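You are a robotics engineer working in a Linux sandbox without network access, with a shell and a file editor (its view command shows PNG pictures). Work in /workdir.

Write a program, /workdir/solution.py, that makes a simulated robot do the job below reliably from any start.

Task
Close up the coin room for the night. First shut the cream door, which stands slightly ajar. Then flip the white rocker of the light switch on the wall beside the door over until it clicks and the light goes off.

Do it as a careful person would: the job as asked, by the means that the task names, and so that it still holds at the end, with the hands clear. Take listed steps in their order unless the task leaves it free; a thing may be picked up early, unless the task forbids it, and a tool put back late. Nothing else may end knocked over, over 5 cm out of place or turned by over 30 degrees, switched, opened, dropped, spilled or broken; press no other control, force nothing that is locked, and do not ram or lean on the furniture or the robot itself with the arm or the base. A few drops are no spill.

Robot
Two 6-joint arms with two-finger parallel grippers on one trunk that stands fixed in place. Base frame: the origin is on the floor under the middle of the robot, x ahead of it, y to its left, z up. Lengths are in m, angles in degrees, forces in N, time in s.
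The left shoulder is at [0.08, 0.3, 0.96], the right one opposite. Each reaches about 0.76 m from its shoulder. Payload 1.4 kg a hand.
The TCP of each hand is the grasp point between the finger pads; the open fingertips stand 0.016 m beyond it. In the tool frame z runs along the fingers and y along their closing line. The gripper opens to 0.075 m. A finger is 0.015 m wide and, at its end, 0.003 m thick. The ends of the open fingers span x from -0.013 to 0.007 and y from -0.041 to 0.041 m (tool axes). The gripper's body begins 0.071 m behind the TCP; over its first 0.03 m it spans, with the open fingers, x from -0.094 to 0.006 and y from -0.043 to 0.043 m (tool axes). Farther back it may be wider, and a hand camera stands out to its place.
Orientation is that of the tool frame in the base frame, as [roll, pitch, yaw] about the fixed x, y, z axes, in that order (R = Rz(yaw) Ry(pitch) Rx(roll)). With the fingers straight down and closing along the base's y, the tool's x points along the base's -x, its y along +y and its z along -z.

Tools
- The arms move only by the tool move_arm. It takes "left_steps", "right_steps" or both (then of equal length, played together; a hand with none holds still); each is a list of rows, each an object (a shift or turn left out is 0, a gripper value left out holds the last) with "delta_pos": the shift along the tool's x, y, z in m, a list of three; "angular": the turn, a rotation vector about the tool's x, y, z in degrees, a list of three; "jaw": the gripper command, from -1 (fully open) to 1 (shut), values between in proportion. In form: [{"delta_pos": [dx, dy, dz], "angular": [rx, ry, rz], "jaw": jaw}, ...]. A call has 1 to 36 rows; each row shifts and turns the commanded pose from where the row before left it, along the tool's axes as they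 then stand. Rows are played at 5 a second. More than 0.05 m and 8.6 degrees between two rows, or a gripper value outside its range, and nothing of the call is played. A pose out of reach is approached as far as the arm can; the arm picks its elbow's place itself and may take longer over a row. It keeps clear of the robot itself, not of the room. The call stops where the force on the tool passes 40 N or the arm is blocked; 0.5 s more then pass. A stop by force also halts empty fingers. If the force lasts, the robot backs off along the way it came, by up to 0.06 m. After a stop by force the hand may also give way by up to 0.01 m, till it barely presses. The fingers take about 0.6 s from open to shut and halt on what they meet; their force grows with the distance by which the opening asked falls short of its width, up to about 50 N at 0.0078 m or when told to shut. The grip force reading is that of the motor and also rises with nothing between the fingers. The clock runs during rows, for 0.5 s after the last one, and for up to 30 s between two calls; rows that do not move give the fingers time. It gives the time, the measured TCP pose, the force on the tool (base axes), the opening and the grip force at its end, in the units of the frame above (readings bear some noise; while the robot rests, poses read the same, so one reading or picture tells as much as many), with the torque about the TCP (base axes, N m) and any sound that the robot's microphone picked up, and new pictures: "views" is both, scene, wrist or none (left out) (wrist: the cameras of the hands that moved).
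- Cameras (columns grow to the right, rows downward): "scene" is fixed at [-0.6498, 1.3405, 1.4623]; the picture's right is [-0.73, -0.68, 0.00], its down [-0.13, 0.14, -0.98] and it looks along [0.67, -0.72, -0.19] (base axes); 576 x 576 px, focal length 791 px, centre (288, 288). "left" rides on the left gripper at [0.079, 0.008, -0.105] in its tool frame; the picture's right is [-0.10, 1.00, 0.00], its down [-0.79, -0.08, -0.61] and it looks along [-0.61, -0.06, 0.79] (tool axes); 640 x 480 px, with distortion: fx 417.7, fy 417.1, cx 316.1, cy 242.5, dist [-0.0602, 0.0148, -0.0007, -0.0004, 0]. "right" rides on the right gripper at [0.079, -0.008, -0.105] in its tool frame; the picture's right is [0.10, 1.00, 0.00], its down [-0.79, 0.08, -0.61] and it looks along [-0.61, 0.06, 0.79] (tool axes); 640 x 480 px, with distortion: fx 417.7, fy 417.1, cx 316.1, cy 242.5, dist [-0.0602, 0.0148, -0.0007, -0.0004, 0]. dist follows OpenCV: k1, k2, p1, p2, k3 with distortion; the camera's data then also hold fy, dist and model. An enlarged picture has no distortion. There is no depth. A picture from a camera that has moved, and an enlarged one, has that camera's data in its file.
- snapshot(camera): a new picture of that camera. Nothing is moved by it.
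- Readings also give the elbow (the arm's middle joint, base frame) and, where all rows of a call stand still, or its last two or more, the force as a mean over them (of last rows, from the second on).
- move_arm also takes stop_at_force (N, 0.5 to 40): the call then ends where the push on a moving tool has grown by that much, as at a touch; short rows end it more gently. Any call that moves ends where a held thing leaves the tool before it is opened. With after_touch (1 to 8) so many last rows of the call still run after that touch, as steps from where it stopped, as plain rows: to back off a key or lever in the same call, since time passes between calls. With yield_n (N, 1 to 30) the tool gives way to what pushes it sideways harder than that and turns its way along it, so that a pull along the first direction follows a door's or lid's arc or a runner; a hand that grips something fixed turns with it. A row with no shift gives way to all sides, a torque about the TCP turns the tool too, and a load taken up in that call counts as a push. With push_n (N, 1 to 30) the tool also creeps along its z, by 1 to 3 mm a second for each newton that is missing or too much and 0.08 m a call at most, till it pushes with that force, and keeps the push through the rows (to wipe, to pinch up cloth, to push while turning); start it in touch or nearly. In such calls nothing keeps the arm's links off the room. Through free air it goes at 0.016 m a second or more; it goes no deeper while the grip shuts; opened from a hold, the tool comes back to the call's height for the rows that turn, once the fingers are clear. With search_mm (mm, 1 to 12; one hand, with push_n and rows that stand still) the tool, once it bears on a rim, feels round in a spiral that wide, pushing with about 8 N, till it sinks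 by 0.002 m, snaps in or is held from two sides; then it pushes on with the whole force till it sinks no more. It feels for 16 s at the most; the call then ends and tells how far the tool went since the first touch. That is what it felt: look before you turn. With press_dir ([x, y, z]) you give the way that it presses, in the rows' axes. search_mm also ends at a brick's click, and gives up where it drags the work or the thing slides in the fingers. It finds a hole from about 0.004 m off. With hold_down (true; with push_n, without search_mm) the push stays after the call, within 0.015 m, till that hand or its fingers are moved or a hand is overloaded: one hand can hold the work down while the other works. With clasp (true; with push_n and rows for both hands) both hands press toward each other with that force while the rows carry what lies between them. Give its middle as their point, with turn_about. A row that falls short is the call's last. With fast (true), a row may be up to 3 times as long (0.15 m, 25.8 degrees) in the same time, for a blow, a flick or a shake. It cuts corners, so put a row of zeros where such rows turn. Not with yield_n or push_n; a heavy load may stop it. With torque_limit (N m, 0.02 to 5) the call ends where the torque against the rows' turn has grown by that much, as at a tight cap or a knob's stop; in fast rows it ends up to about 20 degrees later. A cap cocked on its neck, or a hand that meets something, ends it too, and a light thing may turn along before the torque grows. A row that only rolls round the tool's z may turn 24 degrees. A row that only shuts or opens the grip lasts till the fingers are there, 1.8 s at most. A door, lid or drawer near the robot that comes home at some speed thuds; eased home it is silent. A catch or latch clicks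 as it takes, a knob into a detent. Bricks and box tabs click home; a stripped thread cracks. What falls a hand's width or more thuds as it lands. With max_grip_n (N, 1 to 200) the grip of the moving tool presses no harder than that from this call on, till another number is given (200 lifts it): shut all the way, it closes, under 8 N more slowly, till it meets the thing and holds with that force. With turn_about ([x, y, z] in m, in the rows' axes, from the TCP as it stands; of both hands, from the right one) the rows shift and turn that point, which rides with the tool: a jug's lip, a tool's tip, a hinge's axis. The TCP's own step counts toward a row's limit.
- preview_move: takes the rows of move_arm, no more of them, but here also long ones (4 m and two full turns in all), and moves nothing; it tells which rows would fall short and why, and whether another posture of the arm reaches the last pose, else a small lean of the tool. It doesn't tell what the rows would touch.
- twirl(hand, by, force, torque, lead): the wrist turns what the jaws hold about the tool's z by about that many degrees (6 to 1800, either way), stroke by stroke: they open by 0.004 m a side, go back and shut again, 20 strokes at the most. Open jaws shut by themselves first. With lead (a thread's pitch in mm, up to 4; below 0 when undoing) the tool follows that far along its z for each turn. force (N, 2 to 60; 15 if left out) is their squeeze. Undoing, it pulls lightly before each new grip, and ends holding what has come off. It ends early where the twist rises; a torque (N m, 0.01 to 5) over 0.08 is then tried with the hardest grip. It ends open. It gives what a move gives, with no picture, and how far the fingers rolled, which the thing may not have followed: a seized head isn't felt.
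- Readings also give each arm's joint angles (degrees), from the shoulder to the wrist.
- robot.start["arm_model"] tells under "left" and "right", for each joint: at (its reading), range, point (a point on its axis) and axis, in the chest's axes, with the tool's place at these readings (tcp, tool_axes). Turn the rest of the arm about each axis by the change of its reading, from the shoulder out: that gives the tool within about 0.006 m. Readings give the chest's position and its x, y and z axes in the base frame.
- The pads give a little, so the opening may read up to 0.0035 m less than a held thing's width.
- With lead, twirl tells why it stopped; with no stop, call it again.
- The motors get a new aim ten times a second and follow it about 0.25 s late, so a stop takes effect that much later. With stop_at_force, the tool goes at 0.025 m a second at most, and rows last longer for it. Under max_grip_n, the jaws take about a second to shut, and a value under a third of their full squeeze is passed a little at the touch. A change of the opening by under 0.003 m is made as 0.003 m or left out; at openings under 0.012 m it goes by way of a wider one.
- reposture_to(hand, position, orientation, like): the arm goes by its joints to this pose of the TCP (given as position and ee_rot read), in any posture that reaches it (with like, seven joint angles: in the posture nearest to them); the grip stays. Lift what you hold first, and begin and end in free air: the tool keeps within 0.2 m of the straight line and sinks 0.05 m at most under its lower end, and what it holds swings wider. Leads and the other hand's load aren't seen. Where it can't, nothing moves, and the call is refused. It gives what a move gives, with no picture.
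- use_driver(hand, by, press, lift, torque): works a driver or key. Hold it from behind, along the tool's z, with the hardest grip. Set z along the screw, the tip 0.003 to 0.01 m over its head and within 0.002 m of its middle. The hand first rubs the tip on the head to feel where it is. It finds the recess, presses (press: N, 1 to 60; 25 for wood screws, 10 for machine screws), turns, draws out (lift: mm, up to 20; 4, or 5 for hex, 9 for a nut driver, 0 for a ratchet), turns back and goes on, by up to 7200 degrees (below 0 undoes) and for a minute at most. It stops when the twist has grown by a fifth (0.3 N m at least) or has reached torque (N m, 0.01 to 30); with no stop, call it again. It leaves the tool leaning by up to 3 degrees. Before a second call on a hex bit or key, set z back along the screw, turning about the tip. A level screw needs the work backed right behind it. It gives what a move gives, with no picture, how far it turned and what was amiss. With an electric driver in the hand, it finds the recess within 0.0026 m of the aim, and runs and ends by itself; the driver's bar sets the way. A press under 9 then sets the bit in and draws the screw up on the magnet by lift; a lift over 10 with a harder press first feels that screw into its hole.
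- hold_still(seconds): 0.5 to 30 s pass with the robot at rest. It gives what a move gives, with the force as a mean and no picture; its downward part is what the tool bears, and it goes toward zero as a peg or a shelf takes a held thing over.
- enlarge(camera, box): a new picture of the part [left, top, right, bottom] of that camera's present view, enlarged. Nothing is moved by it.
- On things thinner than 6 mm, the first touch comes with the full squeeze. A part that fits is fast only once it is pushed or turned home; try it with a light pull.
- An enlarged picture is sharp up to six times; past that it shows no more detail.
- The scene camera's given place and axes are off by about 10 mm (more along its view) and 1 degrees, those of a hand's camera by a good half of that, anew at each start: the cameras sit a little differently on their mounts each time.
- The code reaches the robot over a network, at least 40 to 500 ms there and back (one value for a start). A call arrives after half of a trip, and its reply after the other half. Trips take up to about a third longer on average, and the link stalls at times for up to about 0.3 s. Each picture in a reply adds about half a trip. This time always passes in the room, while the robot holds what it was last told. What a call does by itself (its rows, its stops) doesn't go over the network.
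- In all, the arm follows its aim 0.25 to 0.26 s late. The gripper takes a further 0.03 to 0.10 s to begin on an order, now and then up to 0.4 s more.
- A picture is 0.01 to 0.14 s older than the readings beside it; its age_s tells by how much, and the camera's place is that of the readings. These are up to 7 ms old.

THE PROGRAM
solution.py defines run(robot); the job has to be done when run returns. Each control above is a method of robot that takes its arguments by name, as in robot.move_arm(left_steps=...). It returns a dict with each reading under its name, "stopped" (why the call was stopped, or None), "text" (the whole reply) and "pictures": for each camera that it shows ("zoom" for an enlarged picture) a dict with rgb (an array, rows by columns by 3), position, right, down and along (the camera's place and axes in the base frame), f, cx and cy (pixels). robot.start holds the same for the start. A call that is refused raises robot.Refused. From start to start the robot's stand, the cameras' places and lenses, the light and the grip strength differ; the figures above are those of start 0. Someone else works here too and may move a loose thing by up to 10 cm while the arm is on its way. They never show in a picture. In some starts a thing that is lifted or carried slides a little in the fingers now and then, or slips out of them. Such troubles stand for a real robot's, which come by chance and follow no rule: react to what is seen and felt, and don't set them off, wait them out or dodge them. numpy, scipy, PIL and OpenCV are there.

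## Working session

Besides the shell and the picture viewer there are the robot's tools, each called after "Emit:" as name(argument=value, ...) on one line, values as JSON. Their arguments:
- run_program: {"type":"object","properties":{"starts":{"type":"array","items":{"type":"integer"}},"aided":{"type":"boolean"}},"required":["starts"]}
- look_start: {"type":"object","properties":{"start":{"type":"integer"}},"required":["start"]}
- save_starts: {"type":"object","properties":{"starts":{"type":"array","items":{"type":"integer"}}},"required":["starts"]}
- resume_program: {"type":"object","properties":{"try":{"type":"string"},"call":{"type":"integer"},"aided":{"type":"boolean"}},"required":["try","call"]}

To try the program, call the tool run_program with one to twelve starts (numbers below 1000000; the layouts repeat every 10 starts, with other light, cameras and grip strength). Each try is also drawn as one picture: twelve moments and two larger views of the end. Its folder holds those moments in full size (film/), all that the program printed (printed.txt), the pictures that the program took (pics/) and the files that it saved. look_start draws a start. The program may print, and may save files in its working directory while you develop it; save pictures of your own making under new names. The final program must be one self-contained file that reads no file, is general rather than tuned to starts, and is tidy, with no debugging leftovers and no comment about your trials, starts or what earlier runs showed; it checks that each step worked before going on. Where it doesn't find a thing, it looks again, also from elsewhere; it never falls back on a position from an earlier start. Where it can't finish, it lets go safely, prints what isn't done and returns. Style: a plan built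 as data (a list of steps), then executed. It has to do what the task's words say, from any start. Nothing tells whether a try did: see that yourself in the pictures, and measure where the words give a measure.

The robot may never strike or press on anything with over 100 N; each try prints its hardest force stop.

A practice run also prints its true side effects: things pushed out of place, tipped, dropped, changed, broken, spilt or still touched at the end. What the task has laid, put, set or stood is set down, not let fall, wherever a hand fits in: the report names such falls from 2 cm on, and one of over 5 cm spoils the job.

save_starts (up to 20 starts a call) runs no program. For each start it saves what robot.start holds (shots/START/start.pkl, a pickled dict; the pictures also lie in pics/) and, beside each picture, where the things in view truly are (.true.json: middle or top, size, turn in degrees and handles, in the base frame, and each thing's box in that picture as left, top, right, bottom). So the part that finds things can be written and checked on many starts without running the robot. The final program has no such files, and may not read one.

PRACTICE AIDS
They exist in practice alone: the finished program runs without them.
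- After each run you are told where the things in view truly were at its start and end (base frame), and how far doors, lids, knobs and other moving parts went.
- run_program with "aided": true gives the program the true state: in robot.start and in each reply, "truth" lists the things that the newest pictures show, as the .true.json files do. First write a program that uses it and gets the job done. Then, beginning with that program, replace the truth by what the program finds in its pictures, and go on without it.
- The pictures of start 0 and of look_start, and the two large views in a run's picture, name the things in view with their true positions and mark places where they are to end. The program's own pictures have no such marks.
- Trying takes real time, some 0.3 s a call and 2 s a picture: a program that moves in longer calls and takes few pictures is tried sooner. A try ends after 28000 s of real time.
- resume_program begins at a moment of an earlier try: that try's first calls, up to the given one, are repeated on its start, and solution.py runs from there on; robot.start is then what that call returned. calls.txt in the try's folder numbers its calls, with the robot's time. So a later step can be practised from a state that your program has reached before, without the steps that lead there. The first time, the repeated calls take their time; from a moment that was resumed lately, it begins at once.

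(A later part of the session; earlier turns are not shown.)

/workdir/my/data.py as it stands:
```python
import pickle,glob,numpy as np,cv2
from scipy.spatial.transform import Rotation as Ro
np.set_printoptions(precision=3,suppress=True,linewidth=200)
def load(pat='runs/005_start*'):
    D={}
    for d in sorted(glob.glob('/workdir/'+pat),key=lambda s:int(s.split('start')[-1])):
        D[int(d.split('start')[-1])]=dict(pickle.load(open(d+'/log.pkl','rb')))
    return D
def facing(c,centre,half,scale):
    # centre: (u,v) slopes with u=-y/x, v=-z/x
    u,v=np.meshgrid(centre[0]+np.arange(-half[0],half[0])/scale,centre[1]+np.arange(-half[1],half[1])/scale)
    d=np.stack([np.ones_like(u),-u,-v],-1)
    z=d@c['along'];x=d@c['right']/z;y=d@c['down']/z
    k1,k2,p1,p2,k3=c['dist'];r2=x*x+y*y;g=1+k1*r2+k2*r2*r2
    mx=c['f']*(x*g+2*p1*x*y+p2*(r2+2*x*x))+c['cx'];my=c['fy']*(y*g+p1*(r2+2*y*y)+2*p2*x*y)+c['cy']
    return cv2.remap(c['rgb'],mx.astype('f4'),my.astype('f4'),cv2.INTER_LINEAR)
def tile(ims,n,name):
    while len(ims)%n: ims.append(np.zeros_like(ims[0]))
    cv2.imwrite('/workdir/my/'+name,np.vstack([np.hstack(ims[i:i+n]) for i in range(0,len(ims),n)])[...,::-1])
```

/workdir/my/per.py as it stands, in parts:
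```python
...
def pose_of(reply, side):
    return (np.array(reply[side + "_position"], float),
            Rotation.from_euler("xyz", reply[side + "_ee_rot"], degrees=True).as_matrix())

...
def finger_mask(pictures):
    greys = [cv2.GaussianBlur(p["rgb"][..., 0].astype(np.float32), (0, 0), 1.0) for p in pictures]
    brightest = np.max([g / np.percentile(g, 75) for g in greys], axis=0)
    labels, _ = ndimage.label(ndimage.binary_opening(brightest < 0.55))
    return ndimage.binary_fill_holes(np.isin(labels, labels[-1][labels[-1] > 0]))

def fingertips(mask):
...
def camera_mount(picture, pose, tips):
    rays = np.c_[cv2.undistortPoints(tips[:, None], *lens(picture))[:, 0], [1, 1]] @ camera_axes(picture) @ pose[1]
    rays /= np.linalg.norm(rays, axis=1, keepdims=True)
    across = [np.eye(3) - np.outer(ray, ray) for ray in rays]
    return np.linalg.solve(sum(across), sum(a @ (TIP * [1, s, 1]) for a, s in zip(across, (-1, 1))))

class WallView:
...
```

View /workdir/my/t.png

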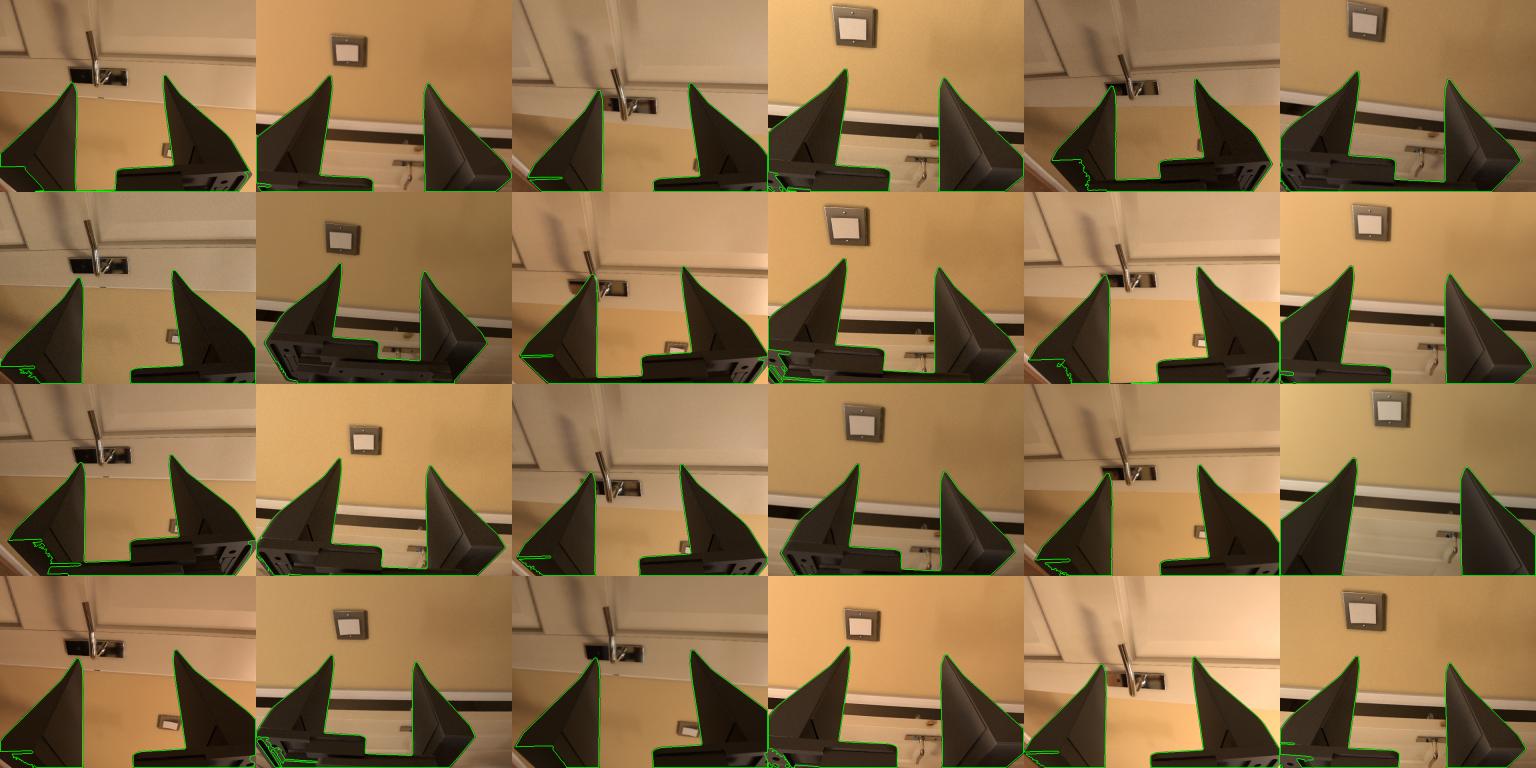

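```bash
cd /workdir/my; cat >> per.py <<'EOF'

def edge_line(image, start, end):
    along = (end - start) / np.linalg.norm(end - start)
    inward = np.array([-along[1], along[0]])
    feet = start + np.linspace(0.15, 0.85, 25)[:, None] * (end - start)
    offsets = np.arange(-6, 6.01, 0.25)
    spots = feet[:, None] + offsets[:, None] * inward
    rise = np.gradient(ndimage.map_coordinates(image, [spots[..., 1], spots[..., 0]], order=1), axis=1)
    weight = np.maximum(rise - 0.6 * rise.max(axis=1, keepdims=True), 0) + 1e-9
    points = feet + (weight @ offsets / weight.sum(axis=1))[:, None] * inward
    dx, dy, x, y = cv2.fitLine(points.astype(np.float32), cv2.DIST_L1, 0, 0.01, 0.01).ravel()
    return np.cross([x, y, 1], [x + dx, y + dy, 1])

def find_rocker(view, dbg=None):
    blue = cv2.GaussianBlur(view.rgb[..., 2], (0, 0), 1.0)
    best, best_score = None, 0
    for level in np.geomspace(40, 240, 22):
        outlines, _ = cv2.findContours(((blue > level) & view.clear).astype(np.uint8), cv2.RETR_LIST, cv2.CHAIN_APPROX_NONE)
        for outline in outlines:
            area = cv2.contourArea(outline, oriented=True)
            if not 600 < -area < 12000:
                continue
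            rect = cv2.minAreaRect(outline)
            ring = cv2.boxPoints((rect[0], np.array(rect[1]) * 1.25, rect[2]))
            ring = np.concatenate([np.linspace(ring[k - 1], ring[k], 12) for k in range(4)]).T[::-1]
            fill = -area / np.prod(rect[1])
            if fill < 0.85 or max(rect[1]) > 1.8 * min(rect[1]) or view.margin[outline[:, 0, 1], outline[:, 0, 0]].min() < 4:
                continue
            inside = cv2.getRectSubPix(blue, (15, 15), rect[0]).mean()
            around = np.percentile(ndimage.map_coordinates(blue, ring, order=1, mode="nearest"), 75)
            score = fill * np.log(inside / around)
            if score > best_score:
                best, best_score = cv2.boxPoints(rect), score
    if dbg is not None: dbg.update(score=best_score)
    if best_score < 0.15:
        return None
    offsets = best - best.mean(axis=0)
    corners = best[np.argsort(np.arctan2(offsets[:, 1], offsets[:, 0]))].astype(float)
    for _ in range(2):
        lines = [edge_line(blue, corners[k], corners[(k + 1) % 4]) for k in range(4)]
        crossings = np.array([np.cross(lines[k - 1], lines[k]) for k in range(4)])
        corners = crossings[:, :2] / crossings[:, 2:]
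    return corners
EOF
cat > t2.py <<'EOF'
from data import *
from per import *
import time,sys
D=load()
for h,name,fn in(('left','door lever',find_lever),('right','light switch rocker',find_rocker)):
    ims=[]
    for s in D:
        T={t['name']:t for t in D[s]['start']['truth']}
        P=np.array(T[name]['handles'][0] if h=='left' else T[name]['pivot'])
        m=finger_mask([D[s][t]['pictures'][h] for t in('start','S')]);out=[]
        for tag in 'SABCD':
            c=D[s][tag]['pictures'][h];d=P-c['position']
            t=time.time();v=WallView(c,m,0.3 if tag=='S' else d[0]);dbg={};r=fn(v,dbg);t=time.time()-t
            other=(find_rocker if h=='left' else find_lever);d2={};r2=other(v,d2)
            out.append('%.2f%s/%.2f%s'%(dbg['score'],'' if r is not None else 'X',d2['score'],'!' if r2 is not None else ''))
            im=(v.rgb*(0.5+0.5*v.clear[...,None])).astype('u1')
            if 'path' in dbg:
                for p in dbg['path'][::3]: im[p[1],p[0]]=(0,255,0)
            if r is not None:
                for p in r: cv2.circle(im,tuple(np.round(p*16).astype(int)),40,(0,255,255),1,cv2.LINE_AA,4)
            ctr=r.mean(0) if r is not None else v.middle+v.scale*np.array([-d[1],-d[2]])/d[0]
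            ims.append(cv2.getRectSubPix(im,(190,100),tuple(map(float,np.round(ctr)+.5))))
        print(h,s,out,round(t,2))
    tile(ims,10,f'f_{h}.png')
a=cv2.imread('f_left.png');b=cv2.imread('f_right.png');cv2.imwrite('t.png',np.vstack([a,b]))
EOF
python3 t2.py
```

```text
left 0 ['33.87/0.00', '34.73/0.00', '31.84/0.00', '35.37/0.00', '36.73/0.00'] 0.03
left 1 ['35.66/0.00', '35.20/0.00', '32.64/0.00', '36.56/0.00', '40.20/0.00'] 0.03
left 2 ['32.07/0.00', '30.15/0.00', '28.87/0.00', '29.47/0.00', '30.03/0.00'] 0.02
left 3 ['34.57/0.00', '34.86/0.00', '32.18X/0.00', '35.43/0.00', '36.50/0.00'] 0.02
left 4 ['22.22X/0.00', '32.12/0.00', '27.49X/0.00', '30.87/0.00', '30.79/0.00'] 0.03
left 5 ['32.40/0.00', '33.15/0.00', '31.54X/0.00', '33.56/0.00', '35.27/0.00'] 0.03
left 6 ['33.27/0.00', '32.60/0.00', '30.59X/0.00', '32.96/0.00', '33.52/0.00'] 0.03
left 7 ['37.41/0.00', '34.77/0.00', '32.47/0.00', '34.33/0.00', '35.62/0.00'] 0.03
left 8 ['31.22/0.00', '31.32/0.00', '30.60/0.00', '32.77/0.00', '33.40/0.00'] 0.02
left 9 ['33.43/0.00', '33.46/0.00', '32.01X/0.00', '34.39/0.00', '36.37/0.00'] 0.02
left 10 ['30.70/0.00', '32.00/0.00', '30.75/0.00', '33.62/0.00', '36.01/0.00'] 0.02
left 11 ['38.23/0.00', '35.65/0.00', '35.29/0.00', '37.86/0.00', '40.86/0.00'] 0.02
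right 0 ['0.98/5.55', '1.24/15.20', '0.64/7.85', '1.19/14.71', '1.16/15.82'] 0.03
right 1 ['0.77/5.56', '1.20/15.71', '0.00X/10.12', '1.19/14.81', '1.00/14.52'] 0.03
right 2 ['0.73/2.90', '1.18/14.71', '0.00X/6.93', '1.19/14.31', '1.12/15.28'] 0.03
right 3 ['1.06/5.63', '1.23/14.35', '0.71/9.02', '1.27/13.29', '1.17/14.06'] 0.03
right 4 ['0.74/7.14', '1.17/15.60', '0.56/9.55', '1.08/14.48', '0.83/18.86'] 0.03
right 5 ['0.69/2.66', '1.17/15.41', '0.54/7.82', '1.18/14.48', '1.06/15.05'] 0.03
right 6 ['0.92/4.66', '1.12/13.73', '0.60/7.67', '1.19/12.43', '1.19/12.42'] 0.02
right 7 ['0.86/5.14', '1.33/14.12', '0.75/7.69', '1.29/13.10', '1.10/13.29'] 0.03
right 8 ['0.68/2.66', '1.12/15.63', '0.00X/7.60', '1.18/14.84', '1.07/15.25'] 0.03
right 9 ['0.96/4.77', '1.14/13.28', '0.68/7.91', '1.10/12.02', '0.88/12.77'] 0.03
right 10 ['0.98/5.92', '1.21/15.57', '0.57/9.83', '1.18/14.93', '1.10/15.35'] 0.02
right 11 ['0.82/6.35', '1.22/15.45', '0.72/10.34', '1.22/14.10', '1.01/14.29'] 0.03
```

View /workdir/my/t.png

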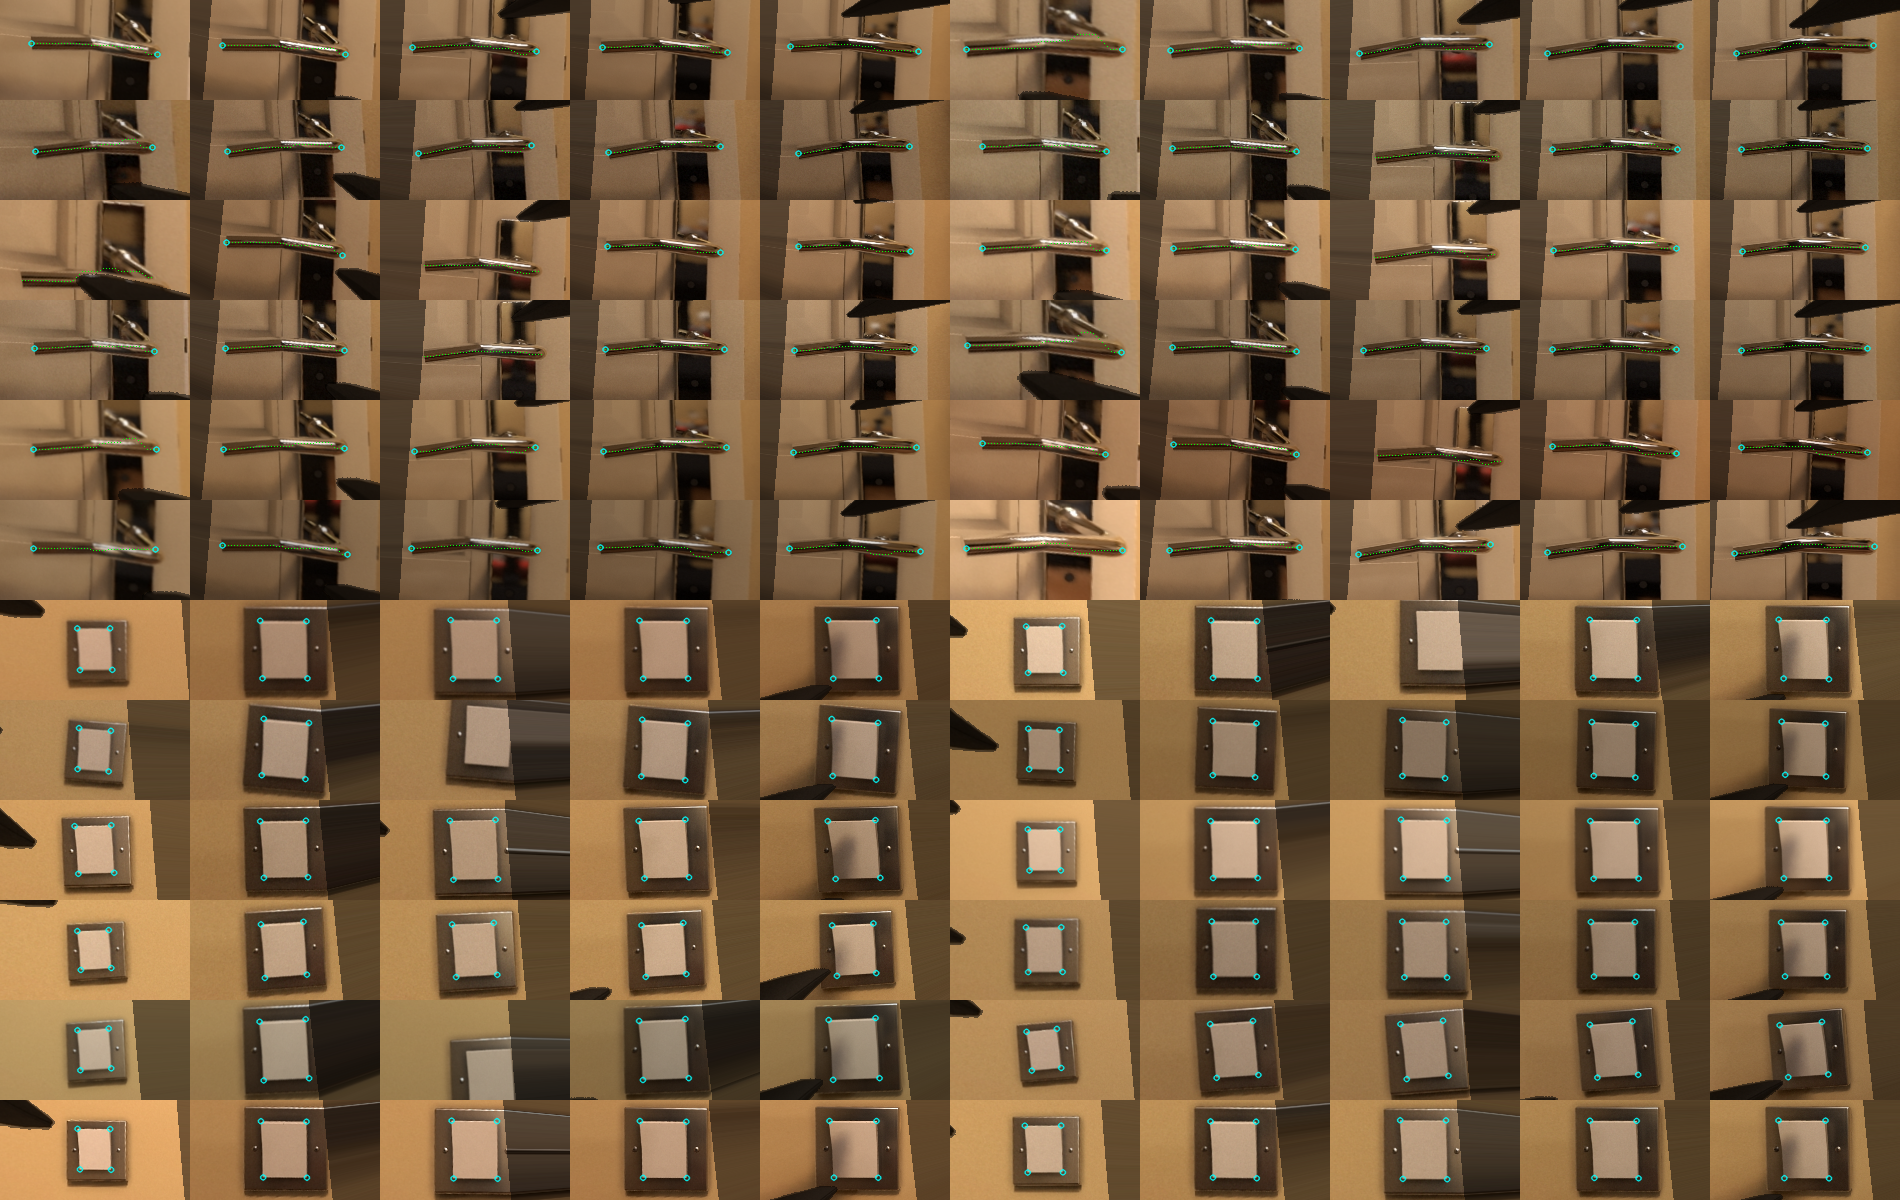

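```bash
cd /workdir/my; cat >> per.py <<'EOF'

def fit_points(sightings, shape, give, blur, wob=0.5, pos=0.001):
    """sightings: (tcp, tcp->camera, rays)"""
    tcp, arm, rays = (np.array(part) for part in zip(*sightings))
    rays = rays / np.linalg.norm(rays, axis=-1, keepdims=True)
    count, size = len(tcp), shape.size
    flat = rays[-1] / rays[-1, :, :1]
    depth = np.linalg.norm(shape) / np.linalg.norm(flat - flat.mean(axis=0))
    guess = tcp[-1] + arm[-1] + depth * flat.mean(axis=0)

    def unpack(x):
        middle, growth, tilt, bend, wobble, drift = np.split(x, np.cumsum([3, 1, 3, size, 3 * count]))
        points = guess + 0.1 * middle + shape * np.exp(0.3 * growth) + bend.reshape(-1, 3) * give
        turns = Rotation.from_rotvec(5.0 * tilt + wob * wobble.reshape(-1, 3), degrees=True).as_matrix()
        return points, turns, pos * drift.reshape(-1, 3)

    def misses(x):
        points, turns, drift = unpack(x)
        cameras = tcp + drift + np.einsum("nij,nj->ni", turns, arm)
        return np.cross(points - cameras[:, None], np.einsum("nij,nkj->nki", turns, rays))

    x = least_squares(lambda x: np.r_[misses(x).ravel() / blur, x[3:]], np.zeros(7 + size + 6 * count)).x
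    points, turns, drift = unpack(x)
    return points - drift[-1], turns[-1], np.linalg.norm(misses(x),axis=-1).max(), x

LEV=(np.array([[0,.06,0],[0,-.06,0]]),np.array([.01,.003,.005]),0.002)
ROC=(np.array([[0,1,1],[0,-1,1],[0,-1,-1],[0,1,-1]])*[0,.022,.028],np.array([.003,.002,.002]),0.0004)
EOF
cat > t3.py <<'EOF'
from data import *
from per import *
import time,sys
D=load()
for h,name,fn,M in(('left','door lever',find_lever,LEV),('right','light switch rocker',find_rocker,ROC)):
    ALL={}
    for s in D:
        T={t['name']:t for t in D[s]['start']['truth']}
        P=np.array(T[name]['handles'][0] if h=='left' else T[name]['pivot'])
        m=finger_mask([D[s][t]['pictures'][h] for t in('start','S')])
        mount=camera_mount(D[s]['S']['pictures'][h],pose_of(D[s]['S'],h),fingertips(m));S=[]
        for tag in 'SABCD':
            c=D[s][tag]['pictures'][h];d=P-c['position'];p,R=pose_of(D[s][tag],h)
            v=WallView(c,m,0.3 if tag=='S' else d[0]);r=fn(v)
            if r is not None: S.append((p,R@mount,v.rays(r)))
        ALL[s]=(S,P)
        first=[(fit_points(S[:k],*M)[0].mean(0)-P)[0] for k in (1,2,3)]
        t=time.time();pts,Q,miss,x=fit_points(S,*M);t=time.time()-t
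        ex=''
        if h=='right':
            rr=S[-1][2]@Q.T;rr=rr/rr[:,:1]*(pts.mean(0)[0]-(S[-1][0]+Q@S[-1][1])[0]);ex='wedge %.1f'%(1000*(np.linalg.norm(rr[0]-rr[1])-np.linalg.norm(rr[2]-rr[3])))
        print(h,s,len(S),(np.array(first)*1000).round(),'err',((pts.mean(0)-P)*1000).round(1),'size',((pts[0]-pts[-1 if h=='left' else 2])*1000).round(1),'tilt',Rotation.from_matrix(Q).as_rotvec(degrees=True).round(1),'miss %.1f'%(miss*1000),'wob %.2f'%x[-6*len(S):-3*len(S)].std(),ex,round(t,2))
    for wob in(.2,.5,1,2):
        R=np.array([np.r_[(lambda q:(*(q.mean(0)-P),*(q[0]-q[-1 if h=='left' else 2])))(fit_points(S,*M,wob=wob)[0])] for S,P in ALL.values()])*1000
        print(wob,R.mean(0).round(1),R.std(0).round(1))
EOF
python3 t3.py
```

```text
left 0 5 [-5.  5.  6.] err [  5.1 -15.4  -0.1] size [  9.  117.5  -2.7] tilt [-2.5 -0.8  2.9] miss 1.3 wob 0.20  0.04
left 1 5 [-12.   1.  -5.] err [ -4.8 -18.2   7.8] size [ 16.6 117.9  -1.3] tilt [ 3.2  1.4 -1.7] miss 1.3 wob 0.17  0.03
left 2 5 [-4.  6.  6.] err [  4.9 -12.2  -8.6] size [  7.2 118.9  -3.4] tilt [ 2.1 -0.5 -0.7] miss 0.9 wob 0.13  0.02
left 3 4 [1. 2. 6.] err [  5.7 -15.   -5.5] size [ 10.3 118.   -1.8] tilt [-0.1 -1.3 -0.1] miss 1.3 wob 0.20  0.03
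left 4 3 [ 6.  7. 10.] err [  9.9 -10.9 -15.5] size [ 10.4 114.3  -0.4] tilt [-2.4 -1.6  0.2] miss 1.5 wob 0.15  0.01
left 5 4 [-2. 14.  8.] err [  5.7 -15.5  -5.1] size [  9.6 119.5  -3. ] tilt [ 0.2 -1.2 -0.6] miss 1.2 wob 0.22  0.02
left 6 4 [ 1. -0.  4.] err [  2.3 -14.   -2.1] size [  7.6 118.2  -1.8] tilt [-0.2 -0.9  0.2] miss 1.1 wob 0.20  0.02
left 7 5 [-5. 10.  6.] err [  4.3 -15.6  -2.9] size [ 10.3 118.5  -4.2] tilt [-0.9 -0.9  0.7] miss 1.4 wob 0.18  0.02
left 8 5 [-0. 13.  6.] err [  3.2 -12.9  -6.8] size [  9.2 117.9  -2.8] tilt [ 1.  -1.2 -1.1] miss 1.4 wob 0.20  0.03
left 9 4 [4. 1. 6.] err [  4.3 -14.8  -3.9] size [ 10.9 114.8  -0.6] tilt [-2.4 -2.5  0.5] miss 1.3 wob 0.24  0.02
left 10 5 [  5. -19.  -0.] err [ -0.6 -14.6  -1. ] size [  2.8 117.1  -0.2] tilt [-1.   0.2  2.8] miss 2.6 wob 0.27  0.02
left 11 5 [ -9.  -0. -10.] err [ -7.3 -17.    8.1] size [ 16.  116.5  -2.7] tilt [ 2.5  1.7 -1.6] miss 1.7 wob 0.23  0.02
0.2 [  3.5 -15.4  -2.9  10.8 117.7  -2.4] [4.7 2.1 6.2 3.6 1.6 1.3]
0.5 [  2.7 -14.7  -3.   10.  117.4  -2.1] [4.6 1.9 6.2 3.5 1.5 1.2]
1 [  1.4 -13.6  -3.1   8.4 117.2  -1.5] [4.7 1.7 6.4 3.3 1.4 1.2]
2 [  0.1 -12.8  -3.2   6.  117.4  -0.7] [5.2 1.6 6.6 2.6 1.7 1.2]
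right 0 5 [-15.   8.   5.] err [ 2.2 -0.6  3. ] size [-3.9 44.3 57.4] tilt [ 1.3  0.3 -1.4] miss 0.3 wob 0.42 wedge 2.5 0.02
right 1 4 [-8.  4. -1.] err [-3.   0.7  6.2] size [-4.1 44.6 56.6] tilt [0.7 0.1 2.1] miss 0.3 wob 0.42 wedge 2.4 0.02
right 2 4 [-20.   3.  -2.] err [-4.1 -1.5  6.1] size [-3.3 44.5 57.3] tilt [-3.2  0.8  1. ] miss 0.3 wob 0.40 wedge 2.6 0.02
right 3 5 [-22.  -2.  -3.] err [-4.5 -2.3  9.4] size [-3.5 44.7 56.5] tilt [-1.6  1.6 -0.8] miss 0.5 wob 0.47 wedge 2.6 0.02
right 4 5 [-21.  -2.  -6.] err [-7.3  1.7 14.4] size [-5.4 43.9 56.3] tilt [2.2 1.7 0. ] miss 0.4 wob 0.46 wedge 2.5 0.02
right 5 5 [-7.  9.  2.] err [ 1.3 -0.5  2.6] size [-3.9 43.9 56.8] tilt [ 1.2  0.3 -1.3] miss 0.3 wob 0.42 wedge 2.4 0.03
right 6 5 [ 3. 30. 25.] err [ 21.9  -0.6 -11.7] size [-2.8 44.  57.3] tilt [ 4.1 -2.9 -4.3] miss 0.3 wob 0.42 wedge 2.7 0.03
right 7 5 [-2. 14.  8.] err [4.2 0.2 1.5] size [-3.9 44.7 57.2] tilt [ 1.  -1.  -0.4] miss 0.3 wob 0.41 wedge 2.1 0.03
right 8 4 [20. 21. 18.] err [ 15.7   3.5 -13.3] size [-2.9 44.2 57. ] tilt [ 4.1 -4.   1.6] miss 0.3 wob 0.31 wedge 1.6 0.02
right 9 5 [-6. 10.  4.] err [1.6 3.2 5. ] size [-4.6 44.1 56.9] tilt [5.5 0.1 2.1] miss 0.3 wob 0.34 wedge 2.6 0.02
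right 10 5 [-13.  10.   4.] err [ 2.  -0.7  2.7] size [-3.7 43.9 56.8] tilt [ 0.8  0.5 -1.1] miss 0.3 wob 0.38 wedge 2.4 0.03
right 11 5 [-16.   5.  -0.] err [-3.3 -0.   5.5] size [-5.1 43.7 56.9] tilt [1.3 1.2 1.1] miss 0.3 wob 0.45 wedge 2.0 0.04
0.2 [ 2.5  0.3  3.1 -4.6 44.2 56.9] [8.4 1.8 7.6 1.  0.5 0.4]
0.5 [ 2.2  0.3  2.6 -3.9 44.2 56.9] [8.2 1.7 7.5 0.8 0.3 0.3]
1 [ 1.7  0.1  1.8 -3.3 44.2 56.9] [8.  1.5 7.5 0.6 0.2 0.3]
2 [ 0.8 -0.3  0.6 -2.8 44.1 56.8] [7.8 1.4 7.5 0.5 0.2 0.3]
```

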